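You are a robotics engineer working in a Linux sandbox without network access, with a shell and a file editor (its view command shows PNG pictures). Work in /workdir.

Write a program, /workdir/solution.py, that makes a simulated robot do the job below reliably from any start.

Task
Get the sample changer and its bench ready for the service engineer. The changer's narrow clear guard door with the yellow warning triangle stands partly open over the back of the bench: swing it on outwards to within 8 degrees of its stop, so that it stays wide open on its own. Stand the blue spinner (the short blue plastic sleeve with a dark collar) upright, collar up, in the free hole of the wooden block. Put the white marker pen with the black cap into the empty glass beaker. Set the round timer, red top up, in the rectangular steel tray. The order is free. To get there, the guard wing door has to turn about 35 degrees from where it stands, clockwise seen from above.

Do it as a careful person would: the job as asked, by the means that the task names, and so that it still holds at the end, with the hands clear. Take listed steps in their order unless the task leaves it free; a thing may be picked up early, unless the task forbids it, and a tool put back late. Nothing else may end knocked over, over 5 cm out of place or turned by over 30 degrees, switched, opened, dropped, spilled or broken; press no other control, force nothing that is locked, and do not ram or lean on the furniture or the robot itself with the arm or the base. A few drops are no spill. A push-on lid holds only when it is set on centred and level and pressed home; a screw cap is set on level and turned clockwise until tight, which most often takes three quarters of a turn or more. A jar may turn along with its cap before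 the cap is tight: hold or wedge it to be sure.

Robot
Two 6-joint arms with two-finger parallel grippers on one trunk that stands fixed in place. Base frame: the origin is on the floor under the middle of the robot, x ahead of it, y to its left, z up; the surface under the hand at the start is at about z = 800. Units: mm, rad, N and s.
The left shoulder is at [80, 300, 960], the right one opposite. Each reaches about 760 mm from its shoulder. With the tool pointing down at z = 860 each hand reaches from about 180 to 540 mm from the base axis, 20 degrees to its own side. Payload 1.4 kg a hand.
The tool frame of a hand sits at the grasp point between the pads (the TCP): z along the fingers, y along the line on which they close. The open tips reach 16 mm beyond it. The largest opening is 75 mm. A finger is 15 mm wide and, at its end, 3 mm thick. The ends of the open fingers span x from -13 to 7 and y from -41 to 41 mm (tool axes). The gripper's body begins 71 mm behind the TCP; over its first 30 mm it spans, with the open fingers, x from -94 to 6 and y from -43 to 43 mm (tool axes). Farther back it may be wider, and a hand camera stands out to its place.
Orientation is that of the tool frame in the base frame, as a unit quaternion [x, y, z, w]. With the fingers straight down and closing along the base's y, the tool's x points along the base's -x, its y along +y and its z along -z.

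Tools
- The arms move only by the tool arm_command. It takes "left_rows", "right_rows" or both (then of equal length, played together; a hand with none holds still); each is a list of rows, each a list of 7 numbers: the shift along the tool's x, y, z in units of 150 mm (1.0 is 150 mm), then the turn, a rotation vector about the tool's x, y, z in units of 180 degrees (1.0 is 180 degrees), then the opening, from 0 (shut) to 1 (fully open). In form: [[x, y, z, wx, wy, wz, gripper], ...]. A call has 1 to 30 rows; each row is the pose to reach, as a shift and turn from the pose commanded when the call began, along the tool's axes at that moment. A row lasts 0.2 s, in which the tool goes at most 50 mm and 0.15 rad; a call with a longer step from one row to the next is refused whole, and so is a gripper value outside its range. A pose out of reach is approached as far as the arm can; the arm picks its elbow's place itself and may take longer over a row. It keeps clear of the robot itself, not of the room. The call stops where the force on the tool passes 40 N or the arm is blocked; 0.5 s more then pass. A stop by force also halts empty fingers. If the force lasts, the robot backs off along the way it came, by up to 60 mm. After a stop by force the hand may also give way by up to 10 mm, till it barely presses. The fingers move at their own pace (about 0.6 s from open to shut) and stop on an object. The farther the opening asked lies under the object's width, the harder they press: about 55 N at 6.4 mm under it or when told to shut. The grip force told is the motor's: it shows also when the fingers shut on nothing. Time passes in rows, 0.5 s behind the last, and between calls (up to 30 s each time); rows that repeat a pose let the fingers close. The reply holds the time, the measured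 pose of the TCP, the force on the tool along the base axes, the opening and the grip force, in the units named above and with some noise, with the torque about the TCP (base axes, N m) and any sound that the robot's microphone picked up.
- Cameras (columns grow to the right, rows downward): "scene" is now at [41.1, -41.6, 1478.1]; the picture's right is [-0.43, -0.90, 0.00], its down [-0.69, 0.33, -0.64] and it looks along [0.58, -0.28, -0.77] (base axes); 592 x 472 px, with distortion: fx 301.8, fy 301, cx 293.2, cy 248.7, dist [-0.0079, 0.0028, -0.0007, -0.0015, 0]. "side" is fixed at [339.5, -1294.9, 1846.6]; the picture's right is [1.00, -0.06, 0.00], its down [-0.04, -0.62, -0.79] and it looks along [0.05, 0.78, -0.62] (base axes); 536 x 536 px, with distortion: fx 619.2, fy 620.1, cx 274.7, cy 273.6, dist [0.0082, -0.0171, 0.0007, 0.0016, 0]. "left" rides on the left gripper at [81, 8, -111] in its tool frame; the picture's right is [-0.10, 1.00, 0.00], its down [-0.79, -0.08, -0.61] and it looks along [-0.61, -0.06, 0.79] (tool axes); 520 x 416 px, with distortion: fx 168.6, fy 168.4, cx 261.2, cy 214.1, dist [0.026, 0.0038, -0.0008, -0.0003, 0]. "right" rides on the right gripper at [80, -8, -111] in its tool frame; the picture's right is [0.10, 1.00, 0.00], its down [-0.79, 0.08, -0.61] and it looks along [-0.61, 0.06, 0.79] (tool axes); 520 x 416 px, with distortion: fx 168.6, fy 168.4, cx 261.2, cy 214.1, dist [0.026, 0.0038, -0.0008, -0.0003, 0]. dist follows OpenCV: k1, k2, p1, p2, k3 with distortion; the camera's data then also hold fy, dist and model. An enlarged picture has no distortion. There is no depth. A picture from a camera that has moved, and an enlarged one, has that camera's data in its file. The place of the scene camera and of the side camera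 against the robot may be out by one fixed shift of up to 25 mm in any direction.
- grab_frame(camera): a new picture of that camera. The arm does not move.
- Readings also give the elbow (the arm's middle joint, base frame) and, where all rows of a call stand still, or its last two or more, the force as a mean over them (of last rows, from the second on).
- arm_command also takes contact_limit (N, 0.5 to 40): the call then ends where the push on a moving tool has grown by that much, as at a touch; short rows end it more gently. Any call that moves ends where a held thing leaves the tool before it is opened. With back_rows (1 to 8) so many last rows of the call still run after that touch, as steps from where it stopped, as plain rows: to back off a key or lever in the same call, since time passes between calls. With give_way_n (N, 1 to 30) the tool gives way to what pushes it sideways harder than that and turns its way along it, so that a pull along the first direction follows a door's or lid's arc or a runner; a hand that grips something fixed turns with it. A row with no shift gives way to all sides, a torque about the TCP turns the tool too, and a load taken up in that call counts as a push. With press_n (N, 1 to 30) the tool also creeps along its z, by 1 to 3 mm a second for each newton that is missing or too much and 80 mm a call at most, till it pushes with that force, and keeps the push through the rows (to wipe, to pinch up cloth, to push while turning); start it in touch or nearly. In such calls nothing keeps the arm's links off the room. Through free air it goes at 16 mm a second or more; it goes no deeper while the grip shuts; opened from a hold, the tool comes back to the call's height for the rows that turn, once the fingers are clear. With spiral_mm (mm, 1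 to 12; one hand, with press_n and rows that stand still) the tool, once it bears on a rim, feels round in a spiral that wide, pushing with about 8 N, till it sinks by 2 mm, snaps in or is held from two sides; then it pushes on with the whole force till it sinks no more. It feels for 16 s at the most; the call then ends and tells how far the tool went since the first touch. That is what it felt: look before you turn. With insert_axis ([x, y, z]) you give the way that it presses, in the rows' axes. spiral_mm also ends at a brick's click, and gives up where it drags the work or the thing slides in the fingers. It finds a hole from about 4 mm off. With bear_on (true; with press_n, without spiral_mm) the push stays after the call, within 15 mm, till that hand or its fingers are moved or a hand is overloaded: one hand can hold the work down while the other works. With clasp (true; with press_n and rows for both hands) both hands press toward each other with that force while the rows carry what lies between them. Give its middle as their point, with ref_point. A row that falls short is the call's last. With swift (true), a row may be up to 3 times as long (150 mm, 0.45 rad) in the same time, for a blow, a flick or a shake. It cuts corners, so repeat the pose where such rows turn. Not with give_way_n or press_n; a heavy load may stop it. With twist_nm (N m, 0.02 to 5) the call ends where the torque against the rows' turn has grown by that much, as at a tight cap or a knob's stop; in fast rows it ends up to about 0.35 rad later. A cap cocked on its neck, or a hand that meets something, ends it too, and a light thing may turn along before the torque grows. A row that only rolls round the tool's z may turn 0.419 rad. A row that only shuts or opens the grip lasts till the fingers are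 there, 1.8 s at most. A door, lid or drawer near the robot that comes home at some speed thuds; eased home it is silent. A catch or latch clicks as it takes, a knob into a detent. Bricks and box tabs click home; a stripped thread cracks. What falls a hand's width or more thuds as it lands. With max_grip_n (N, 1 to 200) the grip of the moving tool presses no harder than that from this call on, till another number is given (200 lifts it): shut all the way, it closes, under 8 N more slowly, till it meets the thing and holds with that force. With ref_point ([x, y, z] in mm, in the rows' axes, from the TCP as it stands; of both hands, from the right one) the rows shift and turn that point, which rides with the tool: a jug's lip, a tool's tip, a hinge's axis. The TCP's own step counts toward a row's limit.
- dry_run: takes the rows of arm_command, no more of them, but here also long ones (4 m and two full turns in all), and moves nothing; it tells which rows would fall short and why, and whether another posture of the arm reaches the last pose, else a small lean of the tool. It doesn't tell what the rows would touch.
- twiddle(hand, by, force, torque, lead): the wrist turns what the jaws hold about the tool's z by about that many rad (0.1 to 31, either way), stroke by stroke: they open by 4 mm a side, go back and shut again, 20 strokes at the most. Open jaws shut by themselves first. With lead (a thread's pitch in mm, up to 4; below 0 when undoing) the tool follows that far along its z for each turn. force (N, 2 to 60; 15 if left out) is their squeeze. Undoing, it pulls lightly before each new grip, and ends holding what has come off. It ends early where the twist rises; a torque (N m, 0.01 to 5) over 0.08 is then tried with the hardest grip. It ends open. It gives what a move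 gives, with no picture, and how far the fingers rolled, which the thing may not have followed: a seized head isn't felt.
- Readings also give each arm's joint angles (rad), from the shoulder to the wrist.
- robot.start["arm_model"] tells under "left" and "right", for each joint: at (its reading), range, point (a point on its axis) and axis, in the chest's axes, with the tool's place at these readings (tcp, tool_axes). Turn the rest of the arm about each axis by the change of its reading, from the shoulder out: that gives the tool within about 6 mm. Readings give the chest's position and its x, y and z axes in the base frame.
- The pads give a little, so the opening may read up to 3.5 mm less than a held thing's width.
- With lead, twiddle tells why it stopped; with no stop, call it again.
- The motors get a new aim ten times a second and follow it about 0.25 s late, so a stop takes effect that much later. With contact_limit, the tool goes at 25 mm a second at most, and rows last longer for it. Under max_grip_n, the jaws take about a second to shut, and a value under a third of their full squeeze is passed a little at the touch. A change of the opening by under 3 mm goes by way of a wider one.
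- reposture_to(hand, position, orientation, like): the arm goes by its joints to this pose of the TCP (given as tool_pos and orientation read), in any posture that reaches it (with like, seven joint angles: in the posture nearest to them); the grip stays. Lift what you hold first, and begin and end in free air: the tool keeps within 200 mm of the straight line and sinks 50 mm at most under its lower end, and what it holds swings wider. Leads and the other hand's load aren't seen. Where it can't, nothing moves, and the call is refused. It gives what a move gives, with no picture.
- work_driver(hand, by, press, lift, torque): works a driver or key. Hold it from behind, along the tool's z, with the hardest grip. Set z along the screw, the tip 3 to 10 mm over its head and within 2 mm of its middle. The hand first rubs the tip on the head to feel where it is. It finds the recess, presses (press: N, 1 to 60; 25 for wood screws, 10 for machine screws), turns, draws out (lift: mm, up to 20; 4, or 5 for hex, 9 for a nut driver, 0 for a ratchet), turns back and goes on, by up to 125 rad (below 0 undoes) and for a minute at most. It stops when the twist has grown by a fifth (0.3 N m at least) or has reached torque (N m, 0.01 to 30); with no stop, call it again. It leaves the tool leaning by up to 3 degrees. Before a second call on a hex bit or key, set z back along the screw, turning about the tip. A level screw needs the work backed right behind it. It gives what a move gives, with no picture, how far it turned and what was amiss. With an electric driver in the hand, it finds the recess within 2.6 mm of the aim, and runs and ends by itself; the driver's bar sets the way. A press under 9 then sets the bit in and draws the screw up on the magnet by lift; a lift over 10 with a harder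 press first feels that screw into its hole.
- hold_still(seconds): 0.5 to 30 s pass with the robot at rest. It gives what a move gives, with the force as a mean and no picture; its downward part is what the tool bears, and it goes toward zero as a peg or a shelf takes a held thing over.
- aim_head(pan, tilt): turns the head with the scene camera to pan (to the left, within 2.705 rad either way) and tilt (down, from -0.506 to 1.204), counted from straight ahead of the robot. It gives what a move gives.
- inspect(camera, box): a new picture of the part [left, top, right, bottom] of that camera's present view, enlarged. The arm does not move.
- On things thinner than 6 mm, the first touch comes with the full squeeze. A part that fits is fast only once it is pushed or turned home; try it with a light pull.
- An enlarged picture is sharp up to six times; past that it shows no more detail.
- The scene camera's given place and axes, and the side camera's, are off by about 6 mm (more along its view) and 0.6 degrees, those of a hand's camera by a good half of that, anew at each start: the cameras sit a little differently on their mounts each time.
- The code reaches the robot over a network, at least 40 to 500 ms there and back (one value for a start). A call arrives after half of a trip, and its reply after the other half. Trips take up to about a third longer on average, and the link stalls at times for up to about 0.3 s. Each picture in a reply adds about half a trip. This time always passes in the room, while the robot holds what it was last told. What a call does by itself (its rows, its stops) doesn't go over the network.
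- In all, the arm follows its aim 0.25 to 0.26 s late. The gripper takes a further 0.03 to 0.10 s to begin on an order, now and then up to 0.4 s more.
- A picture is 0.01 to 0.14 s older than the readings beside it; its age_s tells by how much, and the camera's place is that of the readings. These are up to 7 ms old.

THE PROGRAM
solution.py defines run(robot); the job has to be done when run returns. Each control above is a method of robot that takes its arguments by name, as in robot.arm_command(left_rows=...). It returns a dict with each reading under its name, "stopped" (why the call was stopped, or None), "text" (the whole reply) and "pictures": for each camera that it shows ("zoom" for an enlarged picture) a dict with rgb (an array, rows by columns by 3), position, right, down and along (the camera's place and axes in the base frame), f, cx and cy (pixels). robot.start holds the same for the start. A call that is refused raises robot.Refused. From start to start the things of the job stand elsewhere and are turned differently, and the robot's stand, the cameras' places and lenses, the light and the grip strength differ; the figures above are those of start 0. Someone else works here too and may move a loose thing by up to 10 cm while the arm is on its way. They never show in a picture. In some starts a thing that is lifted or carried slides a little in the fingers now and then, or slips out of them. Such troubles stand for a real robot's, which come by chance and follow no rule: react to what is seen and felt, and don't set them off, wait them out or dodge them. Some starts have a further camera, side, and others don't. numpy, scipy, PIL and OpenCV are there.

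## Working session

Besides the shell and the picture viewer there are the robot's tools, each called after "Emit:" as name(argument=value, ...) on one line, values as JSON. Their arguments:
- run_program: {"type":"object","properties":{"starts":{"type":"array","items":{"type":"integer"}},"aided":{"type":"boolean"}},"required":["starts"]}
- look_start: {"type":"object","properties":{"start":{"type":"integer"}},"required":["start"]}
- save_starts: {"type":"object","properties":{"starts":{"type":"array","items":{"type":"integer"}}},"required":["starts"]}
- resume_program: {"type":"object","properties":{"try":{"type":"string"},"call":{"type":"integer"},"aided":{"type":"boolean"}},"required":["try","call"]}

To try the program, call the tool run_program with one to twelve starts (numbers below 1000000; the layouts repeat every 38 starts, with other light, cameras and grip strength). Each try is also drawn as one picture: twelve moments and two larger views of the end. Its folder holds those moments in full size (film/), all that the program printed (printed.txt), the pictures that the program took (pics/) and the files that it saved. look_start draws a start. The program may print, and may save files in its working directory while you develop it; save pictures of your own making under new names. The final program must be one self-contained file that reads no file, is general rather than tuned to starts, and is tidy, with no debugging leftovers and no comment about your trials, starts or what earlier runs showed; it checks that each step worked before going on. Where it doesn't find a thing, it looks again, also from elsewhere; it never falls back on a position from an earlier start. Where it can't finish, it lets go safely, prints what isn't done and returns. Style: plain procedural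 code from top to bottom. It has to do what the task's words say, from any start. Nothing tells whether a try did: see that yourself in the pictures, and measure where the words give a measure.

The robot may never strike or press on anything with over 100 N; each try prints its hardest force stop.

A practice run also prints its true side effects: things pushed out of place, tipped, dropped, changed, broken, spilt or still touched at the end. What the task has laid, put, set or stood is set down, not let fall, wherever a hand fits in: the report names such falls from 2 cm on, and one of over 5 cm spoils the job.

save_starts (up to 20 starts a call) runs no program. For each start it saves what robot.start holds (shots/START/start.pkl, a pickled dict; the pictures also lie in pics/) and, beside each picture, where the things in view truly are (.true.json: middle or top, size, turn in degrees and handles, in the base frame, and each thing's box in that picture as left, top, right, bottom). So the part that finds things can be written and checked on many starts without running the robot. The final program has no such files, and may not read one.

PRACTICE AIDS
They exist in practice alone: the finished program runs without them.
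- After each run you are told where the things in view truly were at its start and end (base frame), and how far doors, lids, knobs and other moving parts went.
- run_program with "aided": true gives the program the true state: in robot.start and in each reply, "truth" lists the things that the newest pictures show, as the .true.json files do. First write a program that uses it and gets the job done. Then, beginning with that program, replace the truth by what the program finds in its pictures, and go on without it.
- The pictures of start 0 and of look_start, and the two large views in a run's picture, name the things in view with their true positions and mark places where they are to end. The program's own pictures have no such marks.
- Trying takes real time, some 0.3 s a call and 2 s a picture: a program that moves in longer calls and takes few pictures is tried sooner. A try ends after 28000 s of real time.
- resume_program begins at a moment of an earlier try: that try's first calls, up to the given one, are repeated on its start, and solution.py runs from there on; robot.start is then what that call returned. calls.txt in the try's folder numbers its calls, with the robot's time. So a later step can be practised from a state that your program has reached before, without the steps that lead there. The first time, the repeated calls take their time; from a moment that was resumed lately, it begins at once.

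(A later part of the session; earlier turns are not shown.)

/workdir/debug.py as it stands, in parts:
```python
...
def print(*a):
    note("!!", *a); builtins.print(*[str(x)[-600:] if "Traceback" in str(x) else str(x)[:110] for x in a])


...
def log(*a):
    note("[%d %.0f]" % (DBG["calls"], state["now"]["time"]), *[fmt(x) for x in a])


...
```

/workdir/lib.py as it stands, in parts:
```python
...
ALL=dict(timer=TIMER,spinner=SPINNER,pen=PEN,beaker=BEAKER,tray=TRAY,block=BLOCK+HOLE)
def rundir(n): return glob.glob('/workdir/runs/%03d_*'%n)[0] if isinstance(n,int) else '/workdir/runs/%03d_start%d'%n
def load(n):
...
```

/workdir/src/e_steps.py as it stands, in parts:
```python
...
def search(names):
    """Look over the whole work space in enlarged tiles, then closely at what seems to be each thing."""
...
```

Emit:
run_program(starts=[15,34,20,28,4,25,8,32], aided=true)

```text
start 15: the program ran to its end; ended at 305 s after 241 calls; force stops 0; side effects: none; picture: runs/019_start15/film.png
truly, at the start (base frame, mm): guard wing door middle [811.0, -108.0, 1194.0], turned to 65.0 degrees (shut 0.0, open 100.0); spare spinner middle [363.0, -49.0, 811.0], turned -90.0 degrees; free spinner block hole top [570.0, -140.0, 806.0], turned -90.0 degrees; marker pen middle [320.0, 70.0, 809.0], turned -90.0 degrees; lab beaker middle [409.0, 53.0, 847.0], turned 59.0 degrees; kitchen timer middle [409.0, -190.0, 817.0], turned 31.0 degrees; parts tray middle [358.0, -435.0, 812.0], turned -149.0 degrees; dial middle [409.0, -190.0, 848.0], turned to 0.0 degrees (shut 0.0, open 355.0); filled blue-capped tube middle [555.0, 294.0, 895.0], turned -90.0 degrees; filled red-capped tube middle [555.0, 326.0, 895.0], turned -90.0 degrees; filled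 green-capped tube middle [555.0, 262.0, 895.0], turned -90.0 degrees; filled yellow-capped tube middle [555.0, 230.0, 895.0], turned -90.0 degrees; tube rack middle [555.0, 230.0, 835.0], turned -90.0 degrees; tube cap middle [555.0, 294.0, 982.0], turned -90.0 degrees; empty white-capped tube middle [555.0, 198.0, 895.0], turned -90.0 degrees; tube cap middle [555.0, 262.0, 982.0], turned -90.0 degrees
truly, at the end (base frame, mm): guard wing door middle [759.0, -57.0, 1194.0], turned to 100.0 degrees (shut 0.0, open 100.0); spare spinner middle [572.0, -140.0, 843.0], turned 150.0 degrees; free spinner block hole top [573.0, -139.0, 806.0], turned -89.0 degrees; marker pen middle [424.0, 49.0, 870.0], turned -18.0 degrees; lab beaker middle [410.0, 53.0, 847.0], turned 59.0 degrees; kitchen timer middle [350.0, -431.0, 821.0], turned 32.0 degrees; parts tray middle [358.0, -435.0, 812.0], turned -149.0 degrees; dial middle [350.0, -431.0, 852.0], turned to 0.0 degrees (shut 0.0, open 355.0)
truly, parts that move: guard wing door turns from 0 (shut) to 100 (open) degrees: 65 at the start, 65 to 100 on the way, 100 at the end; dial turns from 0 (shut) to 355 (open) degrees: 0 at the start, 0 to 0 on the way, 0 at the end; top bench drawer slides from 0 (shut) to 380 (open) mm: 0 at the start, 0 to 0 on the way, 0 at the end; mixer switch turns from -12 (shut) to 12 (open) degrees: -12 at the start, -12 to -12 on the way, -12 at the end; rubber mixer cup slides from 0 (shut) to 4 (open) mm: -0 at the start, -0 to -0 on the way, -0 at the end
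All done.

start 34: the program ran to its end; ended at 320 s after 252 calls; force stops 0; side effects: none; picture: runs/019_start34/film.png
truly, at the start (base frame, mm): guard wing door middle [761.0, -108.0, 1194.0], turned to 65.0 degrees (shut 0.0, open 100.0); spare spinner middle [313.0, -49.0, 811.0], turned -90.0 degrees; free spinner block hole top [520.0, -140.0, 806.0], turned -90.0 degrees; marker pen middle [270.0, 70.0, 809.0], turned -90.0 degrees; lab beaker middle [416.0, -36.0, 847.0], turned -173.0 degrees; kitchen timer middle [372.0, -210.0, 817.0], turned 57.0 degrees; parts tray middle [373.0, -452.0, 812.0], turned -92.0 degrees; dial middle [372.0, -210.0, 848.0], turned to 0.0 degrees (shut 0.0, open 355.0); filled blue-capped tube middle [505.0, 294.0, 895.0], turned -90.0 degrees; filled red-capped tube middle [505.0, 326.0, 895.0], turned -90.0 degrees; filled green-capped tube middle [505.0, 262.0, 895.0], turned -90.0 degrees; filled yellow-capped tube middle [505.0, 230.0, 895.0], turned -90.0 degrees; tube rack middle [505.0, 230.0, 835.0], turned -90.0 degrees; depth gauge middle [530.0, -260.0, 865.0], turned -90.0 degrees; tube cap middle [505.0, 294.0, 982.0], turned -90.0 degrees; tube cap middle [505.0, 262.0, 982.0], turned -90.0 degrees
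truly, at the end (base frame, mm): guard wing door middle [709.0, -57.0, 1194.0], turned to 100.0 degrees (shut 0.0, open 100.0); spare spinner middle [519.0, -141.0, 843.0], turned 134.0 degrees; free spinner block hole top [520.0, -140.0, 806.0], turned -90.0 degrees; marker pen middle [433.0, -36.0, 870.0], turned 4.0 degrees; lab beaker middle [418.0, -37.0, 847.0], turned -173.0 degrees; kitchen timer middle [367.0, -454.0, 821.0], turned 117.0 degrees; parts tray middle [373.0, -452.0, 812.0], turned -91.0 degrees; dial middle [367.0, -454.0, 852.0], turned to -0.0 degrees (shut 0.0, open 355.0)
truly, parts that move: guard wing door turns from 0 (shut) to 100 (open) degrees: 65 at the start, 65 to 100 on the way, 100 at the end; dial turns from 0 (shut) to 355 (open) degrees: 0 at the start, 0 to 0 on the way, -0 at the end; top bench drawer slides from 0 (shut) to 380 (open) mm: 0 at the start, 0 to 0 on the way, 0 at the end; mixer switch turns from -12 (shut) to 12 (open) degrees: -12 at the start, -12 to -12 on the way, -12 at the end; rubber mixer cup slides from 0 (shut) to 4 (open) mm: -0 at the start, -0 to -0 on the way, -0 at the end
All done.

start 20: the program ran to its end; ended at 464 s after 351 calls; force stops 0; side effects: none; picture: runs/019_start20/film.png
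truly, at the start (base frame, mm): guard wing door middle [761.0, 92.0, 1194.0], turned to 65.0 degrees (shut 0.0, open 100.0); spare spinner middle [313.0, 151.0, 811.0], turned -90.0 degrees; free spinner block hole top [520.0, 60.0, 806.0], turned -90.0 degrees; marker pen middle [270.0, 270.0, 809.0], turned -90.0 degrees; lab beaker middle [393.0, 295.0, 847.0], turned 139.0 degrees; kitchen timer middle [378.0, 75.0, 817.0], turned -31.0 degrees; parts tray middle [341.0, -100.0, 812.0], turned 86.0 degrees; vial cap middle [535.0, -278.0, 861.0], turned -90.0 degrees; sample vial middle [535.0, -278.0, 834.0], turned -90.0 degrees; vial cap middle [535.0, -232.0, 861.0], turned -90.0 degrees; sample vial middle [535.0, -232.0, 834.0], turned -90.0 degrees; vial cap middle [535.0, -186.0, 861.0], turned -90.0 degrees; vial rack middle [560.0, -255.0, 812.0], turned -90.0 degrees; sample vial middle [535.0, -186.0, 834.0], turned -90.0 degrees; vial cap middle [585.0, -278.0, 861.0], turned -90.0 degrees; sample vial middle [585.0, -278.0, 834.0], turned -90.0 degrees
truly, at the end (base frame, mm): guard wing door middle [709.0, 143.0, 1194.0], turned to 100.0 degrees (shut 0.0, open 100.0); spare spinner middle [526.0, 64.0, 843.0], turned 112.0 degrees; free spinner block hole top [526.0, 65.0, 806.0], turned -89.0 degrees; marker pen middle [407.0, 296.0, 870.0], turned 22.0 degrees; lab beaker middle [394.0, 295.0, 847.0], turned 139.0 degrees; kitchen timer middle [347.0, -103.0, 821.0], turned -136.0 degrees; parts tray middle [341.0, -100.0, 812.0], turned 86.0 degrees
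truly, parts that move: guard wing door turns from 0 (shut) to 100 (open) degrees: 65 at the start, 65 to 100 on the way, 100 at the end; dial turns from 0 (shut) to 355 (open) degrees: 0 at the start, 0 to 0 on the way, 0 at the end; top bench drawer slides from 0 (shut) to 380 (open) mm: 0 at the start, 0 to 0 on the way, 0 at the end; rubber mixer cup slides from 0 (shut) to 4 (open) mm: -0 at the start, -0 to -0 on the way, -0 at the end; mixer switch turns from -12 (shut) to 12 (open) degrees: -12 at the start, -12 to -12 on the way, -12 at the end; lock key slides from 0 (shut) to 3 (open) mm: -0 at the start, -0 to -0 on the way, -0 at the end; console power switch turns from -12 (shut) to 12 (open) degrees: 12 at the start, 12 to 12 on the way, 12 at the end; tune key slides from 0 (shut) to 3 (open) mm: -0 at the start, -0 to -0 on the way, -0 at the end
pen: it is not where it was seen
All done.

start 28: the program ran to its end; ended at 314 s after 244 calls; force stops 0; side effects: none; picture: runs/019_start28/film.png
truly, at the start (base frame, mm): guard wing door middle [761.0, -8.0, 1194.0], turned to 65.0 degrees (shut 0.0, open 100.0); spare spinner middle [313.0, 51.0, 811.0], turned -90.0 degrees; free spinner block hole top [520.0, -40.0, 806.0], turned -90.0 degrees; marker pen middle [270.0, 170.0, 809.0], turned -90.0 degrees; lab beaker middle [394.0, 305.0, 847.0], turned 23.0 degrees; kitchen timer middle [374.0, -153.0, 817.0], turned -92.0 degrees; parts tray middle [280.0, -340.0, 812.0], turned 35.0 degrees; dial middle [374.0, -153.0, 848.0], turned to 0.0 degrees (shut 0.0, open 355.0); filled yellow-capped tube middle [505.0, 330.0, 895.0], turned -90.0 degrees; empty white-capped tube middle [505.0, 298.0, 895.0], turned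 -90.0 degrees; filled green-capped tube middle [505.0, 362.0, 895.0], turned -90.0 degrees; empty blue-capped tube middle [505.0, 266.0, 895.0], turned -90.0 degrees; tube rack middle [505.0, 330.0, 835.0], turned -90.0 degrees; filled blue-capped tube middle [505.0, 394.0, 895.0], turned -90.0 degrees; filled red-capped tube middle [505.0, 426.0, 895.0], turned -90.0 degrees; top bench drawer middle [391.0, 240.0, 648.0], slid to 0.0 (shut 0.0, open 380.0)
truly, at the end (base frame, mm): guard wing door middle [709.0, 43.0, 1194.0], turned to 100.0 degrees (shut 0.0, open 100.0); spare spinner middle [518.0, -41.0, 843.0], turned 143.0 degrees; free spinner block hole top [519.0, -40.0, 806.0], turned -90.0 degrees; marker pen middle [405.0, 312.0, 867.0], turned 39.0 degrees; lab beaker middle [398.0, 307.0, 847.0], turned 23.0 degrees; kitchen timer middle [289.0, -332.0, 821.0], turned -91.0 degrees; parts tray middle [280.0, -340.0, 812.0], turned 35.0 degrees; dial middle [289.0, -332.0, 852.0], turned to 0.0 degrees (shut 0.0, open 355.0)
truly, parts that move: guard wing door turns from 0 (shut) to 100 (open) degrees: 65 at the start, 65 to 100 on the way, 100 at the end; dial turns from 0 (shut) to 355 (open) degrees: 0 at the start, 0 to 0 on the way, 0 at the end; top bench drawer slides from 0 (shut) to 380 (open) mm: 0 at the start, 0 to 0 on the way, 0 at the end; rubber mixer cup slides from 0 (shut) to 4 (open) mm: -0 at the start, -0 to -0 on the way, -0 at the end; mixer switch turns from -12 (shut) to 12 (open) degrees: -12 at the start, -12 to -12 on the way, -12 at the end
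pen: it is not where it was seen
pen: it is not where it was seen
All done.

start 4: the program ran to its end; ended at 432 s after 300 calls; force stops 0; side effects: none; picture: runs/019_start4/film.png
truly, at the start (base frame, mm): guard wing door middle [761.0, 92.0, 1194.0], turned to 65.0 degrees (shut 0.0, open 100.0); spare spinner middle [313.0, 151.0, 811.0], turned -90.0 degrees; free spinner block hole top [520.0, 60.0, 806.0], turned -90.0 degrees; marker pen middle [270.0, 270.0, 809.0], turned -90.0 degrees; lab beaker middle [360.0, 240.0, 847.0], turned 45.0 degrees; kitchen timer middle [374.0, 32.0, 817.0], turned -16.0 degrees; parts tray middle [352.0, -257.0, 812.0], turned 74.0 degrees; vial cap middle [535.0, -278.0, 861.0], turned -90.0 degrees; sample vial middle [535.0, -278.0, 834.0], turned -90.0 degrees; vial cap middle [535.0, -232.0, 861.0], turned -90.0 degrees; sample vial middle [535.0, -232.0, 834.0], turned -90.0 degrees; vial cap middle [535.0, -186.0, 861.0], turned -90.0 degrees; vial rack middle [560.0, -255.0, 812.0], turned -90.0 degrees; sample vial middle [535.0, -186.0, 834.0], turned -90.0 degrees; vial cap middle [585.0, -278.0, 861.0], turned -90.0 degrees; sample vial middle [585.0, -278.0, 834.0], turned -90.0 degrees
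truly, at the end (base frame, mm): guard wing door middle [712.0, 138.0, 1194.0], turned to 97.1 degrees (shut 0.0, open 100.0); spare spinner middle [521.0, 58.0, 843.0], turned 128.0 degrees; free spinner block hole top [522.0, 60.0, 806.0], turned -90.0 degrees; marker pen middle [374.0, 236.0, 870.0], turned 7.0 degrees; lab beaker middle [360.0, 240.0, 847.0], turned 45.0 degrees; kitchen timer middle [341.0, -259.0, 821.0], turned -114.0 degrees; parts tray middle [350.0, -261.0, 812.0], turned 75.0 degrees
truly, parts that move: guard wing door turns from 0 (shut) to 100 (open) degrees: 65 at the start, 65 to 97.1 on the way, 97.1 at the end; dial turns from 0 (shut) to 355 (open) degrees: 0 at the start, 0 to 0.3 on the way, 0.2 at the end; top bench drawer slides from 0 (shut) to 380 (open) mm: 0 at the start, 0 to 0 on the way, 0 at the end; rubber mixer cup slides from 0 (shut) to 4 (open) mm: -0 at the start, -0 to -0 on the way, -0 at the end; mixer switch turns from -12 (shut) to 12 (open) degrees: -12 at the start, -12 to -12 on the way, -12 at the end; lock key slides from 0 (shut) to 3 (open) mm: -0 at the start, -0 to -0 on the way, -0 at the end; console power switch turns from -12 (shut) to 12 (open) degrees: 12 at the start, 12 to 12 on the way, 12 at the end; tune key slides from 0 (shut) to 3 (open) mm: -0 at the start, -0 to -0 on the way, -0 at the end
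timer: it slipped from the fingers
pen: it is not where it was seen
All done.

start 25: the program ran to its end; ended at 361 s after 250 calls; force stops 0; side effects: none; picture: runs/019_start25/film.png
truly, at the start (base frame, mm): guard wing door middle [811.0, -158.0, 1194.0], turned to 65.0 degrees (shut 0.0, open 100.0); spare spinner middle [363.0, -99.0, 811.0], turned -90.0 degrees; free spinner block hole top [570.0, -190.0, 806.0], turned -90.0 degrees; marker pen middle [320.0, 20.0, 809.0], turned -90.0 degrees; lab beaker middle [445.0, 63.0, 847.0], turned -43.0 degrees; kitchen timer middle [294.0, -180.0, 817.0], turned -162.0 degrees; parts tray middle [406.0, -542.0, 812.0], turned 89.0 degrees; dial middle [294.0, -180.0, 848.0], turned to 0.0 degrees (shut 0.0, open 355.0); filled red-capped tube middle [555.0, 276.0, 895.0], turned -90.0 degrees; filled blue-capped tube middle [555.0, 244.0, 895.0], turned -90.0 degrees; filled green-capped tube middle [555.0, 212.0, 895.0], turned -90.0 degrees; depth gauge middle [580.0, -310.0, 865.0], turned -90.0 degrees; tube cap middle [555.0, 276.0, 982.0], turned -90.0 degrees; tube cap middle [555.0, 244.0, 982.0], turned -90.0 degrees; filled yellow-capped tube middle [555.0, 180.0, 895.0], turned -90.0 degrees; tube cap middle [555.0, 212.0, 982.0], turned -90.0 degrees
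truly, at the end (base frame, mm): guard wing door middle [759.0, -107.0, 1194.0], turned to 100.0 degrees (shut 0.0, open 100.0); spare spinner middle [574.0, -190.0, 843.0], turned 141.0 degrees; free spinner block hole top [575.0, -189.0, 806.0], turned -89.0 degrees; marker pen middle [457.0, 72.0, 870.0], turned 39.0 degrees; lab beaker middle [447.0, 65.0, 847.0], turned -43.0 degrees; kitchen timer middle [416.0, -545.0, 821.0], turned 139.0 degrees; parts tray middle [406.0, -542.0, 812.0], turned 89.0 degrees; dial middle [416.0, -545.0, 852.0], turned to 0.0 degrees (shut 0.0, open 355.0)
truly, parts that move: guard wing door turns from 0 (shut) to 100 (open) degrees: 65 at the start, 65 to 100 on the way, 100 at the end; dial turns from 0 (shut) to 355 (open) degrees: 0 at the start, 0 to 0 on the way, 0 at the end; top bench drawer slides from 0 (shut) to 380 (open) mm: 0 at the start, 0 to 0 on the way, 0 at the end; mixer switch turns from -12 (shut) to 12 (open) degrees: -12 at the start, -12 to -12 on the way, -12 at the end
pen: it is not where it was seen
All done.

start 8: the program ran to its end; ended at 399 s after 289 calls; force stops 0; side effects: none; picture: runs/019_start8/film.png
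truly, at the start (base frame, mm): guard wing door middle [761.0, -108.0, 1194.0], turned to 65.0 degrees (shut 0.0, open 100.0); spare spinner middle [313.0, -49.0, 811.0], turned -90.0 degrees; free spinner block hole top [520.0, -140.0, 806.0], turned -90.0 degrees; marker pen middle [270.0, 70.0, 809.0], turned -90.0 degrees; lab beaker middle [420.0, 12.0, 847.0], turned -55.0 degrees; kitchen timer middle [308.0, -198.0, 817.0], turned 91.0 degrees; parts tray middle [364.0, -428.0, 812.0], turned 75.0 degrees; filled blue-capped tube middle [505.0, 294.0, 895.0], turned -90.0 degrees; filled red-capped tube middle [505.0, 326.0, 895.0], turned -90.0 degrees; filled green-capped tube middle [505.0, 262.0, 895.0], turned -90.0 degrees; filled yellow-capped tube middle [505.0, 230.0, 895.0], turned -90.0 degrees; tube rack middle [505.0, 230.0, 835.0], turned -90.0 degrees; dial middle [308.0, -198.0, 848.0], turned to 0.0 degrees (shut 0.0, open 355.0); depth gauge middle [530.0, -260.0, 865.0], turned -90.0 degrees; tube cap middle [505.0, 294.0, 982.0], turned -90.0 degrees; empty white-capped tube middle [505.0, 198.0, 895.0], turned -90.0 degrees
truly, at the end (base frame, mm): guard wing door middle [709.0, -57.0, 1194.0], turned to 100.0 degrees (shut 0.0, open 100.0); spare spinner middle [520.0, -140.0, 843.0], turned 145.0 degrees; free spinner block hole top [521.0, -140.0, 806.0], turned -90.0 degrees; marker pen middle [437.0, 12.0, 870.0], turned -9.0 degrees; lab beaker middle [422.0, 11.0, 847.0], turned -55.0 degrees; kitchen timer middle [357.0, -428.0, 821.0], turned 80.0 degrees; parts tray middle [364.0, -428.0, 812.0], turned 75.0 degrees; dial middle [357.0, -428.0, 852.0], turned to 0.1 degrees (shut 0.0, open 355.0)
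truly, parts that move: guard wing door turns from 0 (shut) to 100 (open) degrees: 65 at the start, 65 to 100 on the way, 100 at the end; dial turns from 0 (shut) to 355 (open) degrees: 0 at the start, 0 to 0.2 on the way, 0.1 at the end; top bench drawer slides from 0 (shut) to 380 (open) mm: 0 at the start, 0 to 0 on the way, 0 at the end; mixer switch turns from -12 (shut) to 12 (open) degrees: -12 at the start, -12 to -12 on the way, -12 at the end; rubber mixer cup slides from 0 (shut) to 4 (open) mm: -0 at the start, -0 to -0 on the way, -0 at the end
timer: it is not where it was seen
timer: it slipped from the fingers
All done.

start 32: the program ran to its end; ended at 415 s after 283 calls; force stops 0; side effects: none; picture: runs/019_start32/film.png
truly, at the start (base frame, mm): guard wing door middle [811.0, -158.0, 1194.0], turned to 65.0 degrees (shut 0.0, open 100.0); spare spinner middle [363.0, -99.0, 811.0], turned -90.0 degrees; free spinner block hole top [570.0, -190.0, 806.0], turned -90.0 degrees; marker pen middle [320.0, 20.0, 809.0], turned -90.0 degrees; lab beaker middle [465.0, -74.0, 847.0], turned 50.0 degrees; kitchen timer middle [386.0, -261.0, 817.0], turned 162.0 degrees; parts tray middle [366.0, -498.0, 812.0], turned -92.0 degrees; dial middle [386.0, -261.0, 848.0], turned to 0.0 degrees (shut 0.0, open 355.0); filled red-capped tube middle [555.0, 276.0, 895.0], turned -90.0 degrees; filled blue-capped tube middle [555.0, 244.0, 895.0], turned -90.0 degrees; filled green-capped tube middle [555.0, 212.0, 895.0], turned -90.0 degrees; depth gauge middle [580.0, -310.0, 865.0], turned -90.0 degrees; tube cap middle [555.0, 244.0, 982.0], turned -90.0 degrees; filled yellow-capped tube middle [555.0, 180.0, 895.0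], turned -90.0 degrees; tube rack middle [555.0, 180.0, 835.0], turned -90.0 degrees; tube cap middle [555.0, 212.0, 982.0], turned -90.0 degrees
truly, at the end (base frame, mm): guard wing door middle [759.0, -107.0, 1194.0], turned to 100.0 degrees (shut 0.0, open 100.0); spare spinner middle [569.0, -191.0, 843.0], turned 142.0 degrees; free spinner block hole top [570.0, -190.0, 806.0], turned -90.0 degrees; marker pen middle [483.0, -78.0, 870.0], turned -31.0 degrees; lab beaker middle [471.0, -79.0, 847.0], turned 49.0 degrees; kitchen timer middle [372.0, -496.0, 821.0], turned -123.0 degrees; parts tray middle [366.0, -498.0, 812.0], turned -92.0 degrees; dial middle [372.0, -496.0, 852.0], turned to -0.0 degrees (shut 0.0, open 355.0)
truly, parts that move: guard wing door turns from 0 (shut) to 100 (open) degrees: 65 at the start, 65 to 100 on the way, 100 at the end; dial turns from 0 (shut) to 355 (open) degrees: 0 at the start, 0 to 0 on the way, -0 at the end; top bench drawer slides from 0 (shut) to 380 (open) mm: 0 at the start, 0 to 0 on the way, 0 at the end
pen: it slipped from the fingers
All done.
```

```bash
cd /workdir; ./S 19 | grep -v -E "foot|confirm tray|All done" | awk '{printf "%s%s", ($1=="==")?"\n":" ; ", $0}' | sed -E 's/\[[0-9]+ [0-9]+\] (plan|depth) /\1 /g; s/ [0-9]+\] / /g; s/ None//g; s/\/workdir\/runs\///; s/ +/ /g; s/confirm //g'
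```

```text
== 019_start15 ; plan (1.09 timer right 2.09 -0.30) ; plan (0.55 spinner right 3.14 -0.30 {p [ 368.8 -141.6 808. ]}) ; plan (1.16 spinner right 0.00 0.52) ; [118 block ([ 7.9 -15.4 0.1] 0.90) ; depth 51.63 ; plan (0.30 pen left 0.00 0.30 {p [397.5 167.4 809. ]}) ; plan (0.90 pen left 0.00 0.52) ; [209 beaker ([ 1.8 -9.8 1.3] 0.65) ; depth 92.06 ; [241 door {p [861.9 6.2 0. ]} 34.00
== 019_start20 ; plan (1.08 timer right 4.97 -0.30) ; plan (0.63 pen left 3.14 0.30 {p [270.4 443.7 809. ]}) ; plan (1.16 pen left 0.00 0.52) ; !! pen: it is not where it was seen ; plan (0.67 pen left 3.14 0.30 {p [280. 502.6 809. ]}) ; plan (0.92 pen left 0.00 0.52) ; [170 beaker ([10.7 -9.8 0.7] 0.62) ; depth 93.12 ; plan (0.51 spinner left 3.14 0.00 {p [412.4 78.6 808. ]}) ; plan (0.94 spinner right 0.00 0.52) ; [240 block ([ 0.2 -4.1 2.6] 0.89) ; depth 2.08 ; [265 block ([-0.8 -1.3 2.5] 0.89) ; depth 2.64 ; [291 block ([2.7 1. 3. ] 0.89) ; depth 44.55 ; [337 door {p [820.7 205.4 0. ]} 29.00 ; [351 door {p [823.7 206.9 0. ]} 35.00
== 019_start25 ; plan (1.09 timer right 4.19 -0.30) ; plan (0.62 pen right 3.14 -0.30 {p [395.9 172.9 809. ]}) ; !! pen: it is not where it was seen ; plan (0.37 spinner right 3.14 -0.30 {p [ 382.8 -115.1 808. ]}) ; plan (1.01 spinner right 0.00 0.52) ; [134 block ([ 5.7 -9.8 4.6] 0.91) ; depth 52.08 ; plan (0.31 pen right 3.14 -0.30 {p [315.1 62.5 809. ]}) ; plan (1.15 pen right 0.00 0.52) ; [218 beaker ([3.6 3.3 9.4] 0.67) ; depth 93.70 ; [250 door {p [864.1 -43.4 0. ]} 34.00
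== 019_start28 ; plan (1.06 timer right 2.09 -0.30) ; plan (0.65 pen left 0.00 -0.30 {p [271.6 364.5 809. ]}) ; !! pen: it is not where it was seen ; plan (0.57 pen right 3.14 -0.30 {p [453.6 15.1 809. ]}) ; !! pen: it is not where it was seen ; plan (0.56 spinner left 3.14 0.00 {p [346.9 125.6 808. ]}) ; plan (0.93 spinner left 0.00 0.52) ; [161 block ([ -0.4 -12.7 -19.3] 0.88) ; depth 35.28 ; plan (1.13 pen left 0.00 0.52) ; [212 beaker ([ -4.6 -17.8 -17.9] 0.81) ; depth 86.83 ; [244 door {p [801.4 115.8 0. ]} 35.00
== 019_start32 ; plan (1.08 timer right 1.83 -0.30) ; plan (0.62 pen right 3.14 -0.30 {p [401.2 112.3 809. ]}) ; !! pen: it slipped from the fingers ; plan (0.62 pen right 3.14 0.00 {p [395.7 108.2 809. ]}) ; plan (1.11 pen left 0.00 0.52) ; [148 beaker ([ 5.6 10.4 -2.4] 0.55) ; depth 90.10 ; plan (0.32 spinner right 3.14 -0.30 {p [ 379.5 -140.2 808. ]}) ; plan (1.16 spinner right 0.00 0.52) ; [222 block ([1.6 4.3 9.3] 0.90) ; depth 50.76 ; [268 door {p [867.7 -45.6 0. ]} 26.00 ; [283 door {p [867.7 -47.1 0. ]} 35.00
== 019_start34 ; plan (1.09 timer right 2.09 -0.30) ; plan (0.62 pen right 3.14 -0.30 {p [269.6 253.8 809. ]}) ; plan (1.13 pen left 0.00 0.52) ; [115 beaker ([ 4.9 6.7 -5.8] 0.70) ; depth 89.97 ; plan (0.16 spinner right 3.14 -0.30 {p [ 361.3 -133.1 808. ]}) ; plan (0.91 spinner right 0.00 0.52) ; [205 block ([12.6 -3. 7.7] 0.80) ; depth 54.76 ; [252 door {p [805.8 10.9 0. ]} 34.00
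== 019_start4 ; plan (1.09 timer right 3.14 -0.30) ; !! timer: it slipped from the fingers ; plan (1.08 timer right 4.45 -0.30) ; plan (0.19 spinner left 3.14 -0.30 {p [378.7 104.8 808. ]}) ; plan (0.65 spinner left 3.14 0.00 {p [379.2 95.3 808. ]}) ; plan (1.13 spinner left 0.00 0.52) ; [196 block ([ 7.6 -0.3 11.5] 0.89) ; depth 52.07 ; plan (0.85 pen left 0.00 0.52) ; !! pen: it is not where it was seen ; plan (0.35 pen left 0.00 0.52) ; [270 beaker ([ 8.4 5.2 15.7] 0.45) ; depth 95.63 ; [300 door {p [817.1 192.6 0. ]} 32.00
== 019_start8 ; plan (1.09 timer right 2.09 -0.30) ; !! timer: it is not where it was seen ; plan (1.09 timer right 4.19 -0.30) ; !! timer: it slipped from the fingers ; plan (1.09 timer right 2.62 -0.30) ; plan (0.62 pen right 3.14 -0.30 {p [391. 225.5 809. ]}) ; plan (1.18 pen left 0.00 0.52) ; [168 beaker ([6. 2.9 1.7] 0.63) ; depth 91.17 ; plan (0.19 spinner right 3.14 -0.30 {p [356.7 -93.8 808. ]}) ; plan (0.71 spinner right 0.00 0.52) ; [242 block ([10. -3.3 15.7] 0.91) ; depth 52.69 ; [289 door {p [808.3 8.5 0. ]} 35.00
```

```bash
cd /workdir; for s in 20 25 28 4 8; do echo == $s; grep -E "seen pen|far pen|near pen|!! pen" runs/019_start$s/log.txt | grep -B3 -A1 "not where" | sed -E 's/ x \[[^]]*\] z/ z/' | cut -c1-130; done; ./L 19 20 | grep -E "hole|truth spinner|depth" | grep -B4 depth | cut -c1-120;  grep -B8 -A7 "depth 35.28" runs/019_start28/log.txt | cut -c1-170
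```

```text
== 20
[98 111] seen pen {p [280.7 444.6 809. ] z [ -4.6 -57.1  -0. ] s 0.82} err [0.4 2.8]
[103 125] far pen {p [271.  446.2 809.1] z [ -0.8 -57.3   0.1] s 0.93} shift [-2.   1.3  0. ]
[105 126] near pen {p [271.  446.2 809.1] z [ -0.8 -57.3   0.1] s 0.00} [0. 0. 0.]
!! pen: it is not where it was seen
[121 137] seen pen {p [247.8 502.6 809. ] z [ -6.2 -57.   -0. ] s 0.87} err [-1.5  4. ]
== 25
[61 69] seen pen {p [321.7  90.8 809. ] z [ -0.2 -57.3   0. ] s 0.63} err [1.5 3.8]
[66 83] far pen {p [318.3  95.8 815.8] z [  1.4 -57.2  -2.2] s 0.95} shift [-0.1  5.1  0. ]
[68 85] near pen {p [318.3  95.8 815.8] z [  1.4 -57.2  -2.2] s 0.00} [0. 0. 0.]
!! pen: it is not where it was seen
[81 97] seen pen {p [374.9  71.6 809. ] z [  1.1 -57.3  -0. ] s 0.81} err [1.1 8.6]
== 28
[23 19] seen pen {p [274.7 246.8 809. ] z [ -0.2 -57.3  -0. ] s 0.71} err [4.5 9.8]
[31 19] seen pen {p [274.8 246.8 809. ] z [ -0.2 -57.3  -0. ] s 0.72} err [4.6 9.8]
[66 60] seen pen {p [273.6 254.5 809. ] z [ -0.2 -57.3  -0. ] s 0.74} err [ 3.3 17.5]
!! pen: it is not where it was seen
[83 83] seen pen {p [273.6 254.5 809. ] z [ -0.2 -57.3  -0. ] s 0.72} err [ 3.3 17.5]
!! pen: it is not where it was seen
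[100 110] seen pen {p [273.6 254.5 809. ] z [ -0.2 -57.3  -0. ] s 0.73} err [ 3.3 17.5]
== 4
[226 297] seen pen {p [266.6 318.7 809. ] z [  0.2 -57.3  -0. ] s 0.81} err [ -3.2 -18.3]
[232 313] far pen {p [274.3 326.9 806.5] z [ -0.6 -57.3   0.3] s 0.96} shift [ 6.1  8.2 -0. ]
[236 317] near pen {p [274.3 326.9 806.5] z [ -0.6 -57.3   0.3] s 0.00} [0. 0. 0.]
!! pen: it is not where it was seen
[248 330] seen pen {p [235.  261.7 809. ] z [ -2.4 -57.2  -0. ] s 0.92} err [  3.2 -10.2]
== 8
[174 213] depth 93.12
--
[255 309] hole [519.1  61.4 859. ] 0.65 gap [ 1.5 -1.5  1.1] [-1.   0.3]
[255 309] truth spinner [-4. -2. 89.] 2 114.00 (858.00 933.00)
[257 310] hole [519.   61.6 859. ] 0.70 gap [-0.1 -0.1  2.6] [-0.7  0.2]
[257 310] truth spinner [-2.  0. 91.] 2 114.00 (859.00 934.00)
[258 316] depth 2.08
--
[282 336] hole [523.3  59.7 857.8] 1.00 gap [ 0.8 -0.6  5.3] [ 0.3 -0.6]
[282 336] truth spinner [ 0. -1. 93.] 3 115.00 (861.00 937.00)
[284 338] hole [522.7  60.2 858.4] 0.67 gap [ 0.6 -0.3 -0.2] [ 0.1 -0.4]
[284 338] truth spinner [ 1.  0. 88.] 3 115.00 (856.00 931.00)
[285 344] depth 2.64
--
[303 359] hole [526.4  64.2 858.7] 1.00 gap [0.4 0.7 9.6] [-0.7  0.1]
[303 359] truth spinner [-4. -1. 98.] 2 115.00 (866.00 941.00)
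[305 361] hole [526.5  64.2 859.1] 0.70 gap [-0.1  0.4  3.6] [-0.8  0.1]
[305 361] truth spinner [-5. -1. 92.] 2 115.00 (860.00 935.00)
[307 372] depth 44.55
[172 196] hole [519.6 -31.1 843.2] 1.00 gap [ 0.2  0.2 10.7] [-0.3 -0.4]
[172 196] truth spinner [-4. -1. 99.] 4 146.00 (867.00 943.00)
    #173 mv l n2 to [518.  -31.6 919.6] err [-0.3  0.1  0.4] rot 0.1 F [ 0.2 -0.8  2. ] open 23.4  
[174 198] in hand spinner [-1.5 -0.4  8. ] -56.32 -> [-1.2 -0.5  7.8] [-56.3  -0.6] (0.95 0.70 0.63 0.63 0.57 0.58 0.33 0.20)
[174 198] hole [519.5 -31.4 843.2] 0.78 gap [-0.3 -0.4  5.2] [-0.2 -0.4]
[174 198] truth spinner [-4.  0. 94.] 4 146.00 (862.00 938.00)
    #175 mv l n1 to [512.3 -32.  845.2] err [ 5.5 -0.6 36.1] rot 1.4 F [ 1.2 -1.8  4.2] open 23.4 press 
    #176 mv l n1 to [514.2 -32.9 831.4] err [ 3.8  0.2 48. ] rot 0.3 F [-0.7  0.8  4.8] open 23.4 press 
[176 208] depth 35.28
    #177 mv l n4 to [518.  -32.7 879.4] err [ -3.2   0.7 -15.1] rot 1.2 F [-0.8 -0.6  1.4] open 38.6  
    #178 mv l n2 to [501.6 -35.4 891. ] err [ -2.4   2.6 -20.8] rot 2.1 F [-1.4  4.1 -3.3] open 38.6  
    #179 mv l n2 to [501.6 -35.4 891. ] err [ 0.1 -1.1  2.5] rot 0.5 F [ 5.6 -5.2 -1.4] open 38.6  
    #180 mv l n2 to [501.7 -36.5 923.5] err [-0.4  0.5 -2.1] rot 0.1 F [-1.6  2.1 -3.2] open 38.6  
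[180 213] way room 27 lift 50 0
    #182 mv l n2 to [501.3 -36.  971.4] err [-1.6  1.3  0.1] rot 0.1 F [-2.9  5.6 -4.1] open 38.6  
    #183 mv l n25 to [ 371.1  553.  1063.3] err [-2.4 -1.7  1.4] rot 1.6 F [6.5 2.  4.2] open 38.6  
```

```bash
cd /workdir; cat > t27.py <<'E'
import re,glob,numpy as np,sys
np.set_printoptions(precision=1,suppress=True,linewidth=200)
v=lambda s:np.array(s.split(),float)
for f in sorted(glob.glob('runs/0*/log.txt')):
    if int(f[5:8])<int(sys.argv[1]): continue
    E=[];hand='';press=[]
    for l in open(f):
        if m:=re.search(r'plan \(\S+ spinner (\w+)',l): hand=m[1][0]
        if m:=re.search(r'placing \S+ (\S+)',l): az=np.radians(float(m[1]))
        if m:=re.search(r'near spinner .* z \[([^\]]*)\]',l): rise=v(m[1])[2]
        if m:=re.search(r'confirm block \(\[[^\]]*\] \[([^\]]*)\]',l): bt=v(m[1])[:2]
        if m:=re.search(r'hole .* gap \[([^\]]*)\] \[([^\]]*)\]',l): g=v(m[1]);gt=v(m[2]);press=[]
        if m:=re.search(r'truth spinner \[([^\]]*)\] (\d+)',l):
            d=np.array([np.cos(az),np.sin(az)]);t=v(m[1]);E.append([t[:2]@d,np.array([g[1],-g[0]])@d,t[2]-87-g[2],int(m[2]),np.array([gt[1],-gt[0]])@d])
        if m:=re.search(r'mv .* err \[([^\]]*)\] rot (\S+) .*press',l): press.append(v(m[1]))
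        if (m:=re.search(r'depth (\S+)',l)) and E:
            E=np.array(E);print(f[5:16],hand,'az %3.0f'%np.degrees(az),'centre-gap %.1f'%(E[:,0]-E[:,1]).mean(),'dz %.1f'%E[:,2].mean(),'tilt %.1f est %.1f'%(E[-3:,3].mean(),E[-3:,4].mean()),'rise %.1f blocktilt %.1f'%(rise,bt@d),'| last gap',g,'drift %.1f'%(press[0][:2]@d if press else 0),'depth',m[1]);E=[]
E
python3 t27.py 18
```

```text
018_start0/ r az  38 centre-gap -2.5 dz 1.5 tilt 2.0 est -0.2 rise 2.7 blocktilt -0.7 | last gap [-0.4  0.3  5.9] drift 3.4 depth 50.91
018_start13 r az  38 centre-gap -3.6 dz 1.7 tilt 4.0 est -1.1 rise 1.9 blocktilt -1.3 | last gap [-0.5  0.8  2. ] drift 3.6 depth 50.85
018_start2/ r az  38 centre-gap -4.0 dz 1.7 tilt 3.7 est -1.7 rise 2.3 blocktilt -3.4 | last gap [ 0.1 -0.1  7.5] drift 2.4 depth 51.29
018_start31 r az  38 centre-gap -3.3 dz 1.3 tilt 3.0 est -0.1 rise 1.5 blocktilt -0.3 | last gap [0.4 0.5 5.1] drift 2.8 depth 50.61
019_start15 r az  45 centre-gap -3.9 dz 2.1 tilt 2.0 est -0.3 rise 0.9 blocktilt -0.0 | last gap [-0.3 -0.3  5.7] drift 4.3 depth 51.63
019_start20 r az   7 centre-gap -2.6 dz 1.2 tilt 2.3 est 0.3 rise 0.1 blocktilt 0.2 | last gap [-0.1 -0.1  2.6] drift 7.8 depth 2.08
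019_start20 r az   7 centre-gap 0.4 dz 1.2 tilt 3.0 est -0.6 rise 0.1 blocktilt -0.0 | last gap [ 0.6 -0.3 -0.2] drift 7.2 depth 2.64
019_start20 r az   7 centre-gap -5.1 dz 1.2 tilt 2.0 est 0.2 rise 0.1 blocktilt 0.2 | last gap [-0.1  0.4  3.6] drift 2.6 depth 44.55
019_start25 r az  38 centre-gap -3.6 dz 2.2 tilt 2.0 est 0.3 rise 2.5 blocktilt -1.1 | last gap [-0.8  0.1  5.1] drift 3.8 depth 52.08
019_start28 l az  15 centre-gap -4.2 dz 1.6 tilt 4.0 est -0.3 rise 3.4 blocktilt 4.1 | last gap [-0.3 -0.4  5.2] drift 5.2 depth 35.28
019_start32 r az  38 centre-gap -4.5 dz 2.1 tilt 3.0 est -0.5 rise 3.5 blocktilt -1.4 | last gap [-0.4 -0.2  5.3] drift 1.2 depth 50.76
019_start34 r az  30 centre-gap -7.2 dz 6.0 tilt 3.0 est -0.6 rise 3.2 blocktilt -0.8 | last gap [-0.1 -0.3  4.7] drift 4.4 depth 54.76
019_start4/ l az  22 centre-gap -3.2 dz 1.8 tilt 3.0 est -0.7 rise 0.5 blocktilt -2.3 | last gap [ 0.7 -0.6  5.8] drift 0.0 depth 52.07
019_start8/ r az  38 centre-gap -4.6 dz 2.9 tilt 3.0 est -0.0 rise 3.2 blocktilt -2.2 | last gap [-0.9  0.   2.4] drift 1.4 depth 52.69
```

```bash
cd /workdir && ls && wc -l src/*.py && cat build.py && cat src/a_geometry.py
```

```text
L
S
build.py
core.py
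debug.py
e1.py
e2.py
e3.py
e4.py
e5.py
e6.py
e7.py
e8.py
ed.py
kin.py
layouts.pkl
lib.py
mont.py
pics
runs
shots
show.py
solution.py
src
start0
t1.py
t10.py
t11.py
t12.py
t13.py
t14.py
t15.py
t16.py
t17.py
t18.py
t19.py
t2.py
t20.py
t21.py
t22.py
t23.py
t24.py
t25.py
t26.py
t27.py
t3.py
t4.py
t5.py
t6.py
t7.py
t8.py
t9.py
tab.py
tab2.py
v
vis0.py
   86 src/a_geometry.py
  393 src/b_vision.py
  141 src/c_arms.py
  198 src/d_plan.py
  508 src/e_steps.py
 1326 total
import glob,sys,re
s=''.join(open(f).read() for f in sorted(glob.glob('/workdir/src/*.py')))
if 'final' in sys.argv: s=''.join(l for l in s.splitlines(True) if not l.rstrip().endswith('#D'))
else: s+=open('/workdir/debug.py').read()
open('/workdir/solution.py','w').write(s)
compile(s,'solution.py','exec')
print(len(s.splitlines()),'lines')
"""Bench job: timer into the tray, spinner into the block, pen into the beaker, guard door wide open.

The head camera finds the things; the hand cameras steer every grasp and insertion.
Lengths are in mm and angles in rad, in the base frame unless a name says otherwise.
"""
import cv2
import numpy as np
from scipy.spatial.transform import Rotation

UP = np.array([0.0, 0.0, 1.0])
BENCH = 800.0
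SIDE = {"left": 1, "right": -1}


# ---------------------------------------------------------------- geometry

def from_rotvec(v):
    return cv2.Rodrigues(np.asarray(v, float))[0]


def rot(axes, *angles):
    """Turns about the named axes, each axis as the turns before have left it."""
    R = np.eye(3)
    for axis, angle in zip(axes, angles):
        R = R @ from_rotvec([angle * (axis == name) for name in "XYZ"])
    return R


def to_rotvec(R):
    return Rotation.from_matrix(R).as_rotvec()


def norm(v):
    return float(np.linalg.norm(v))


def unit(v):
    return np.asarray(v, float) / max(norm(v), 1e-9)


def heading(angle):
    return np.array([np.cos(angle), np.sin(angle), 0.0])


def azimuth(v):
    return float(np.arctan2(v[1], v[0]))


def wrap(angle):
    return (angle + np.pi) % (2 * np.pi) - np.pi


def circle(count):
    return np.arange(count) * 2 * np.pi / count


def turn_between(a, b):
    """The smallest rotation that takes direction a to direction b."""
    axis = np.cross(a, b)
    return from_rotvec(unit(axis) * np.arctan2(norm(axis), a @ b))


def lathe(*profile, n=36):
    """Points of a round body about z, from (radius, z) pairs."""
    a = circle(n)
    return np.vstack([np.c_[r * np.cos(a), r * np.sin(a), np.full(n, z)] for r, z in profile])


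def lying(toward, rise=0.0):
    """Axes of a rod on the bench whose z runs toward an azimuth."""
    return rot("ZY", toward, np.pi / 2 - rise)


def relative(thing, p, R):
    """A thing's place and axes in the frame that has its origin at p and the axes R."""
    return dict(thing, p=R.T @ (thing["p"] - p), R=R.T @ thing["R"])


def absolute(thing, p, R):
    return dict(thing, p=p + R @ thing["p"], R=R @ thing["R"])


def point(thing, local):
    return thing["p"] + np.asarray(local, float) @ thing["R"].T
```

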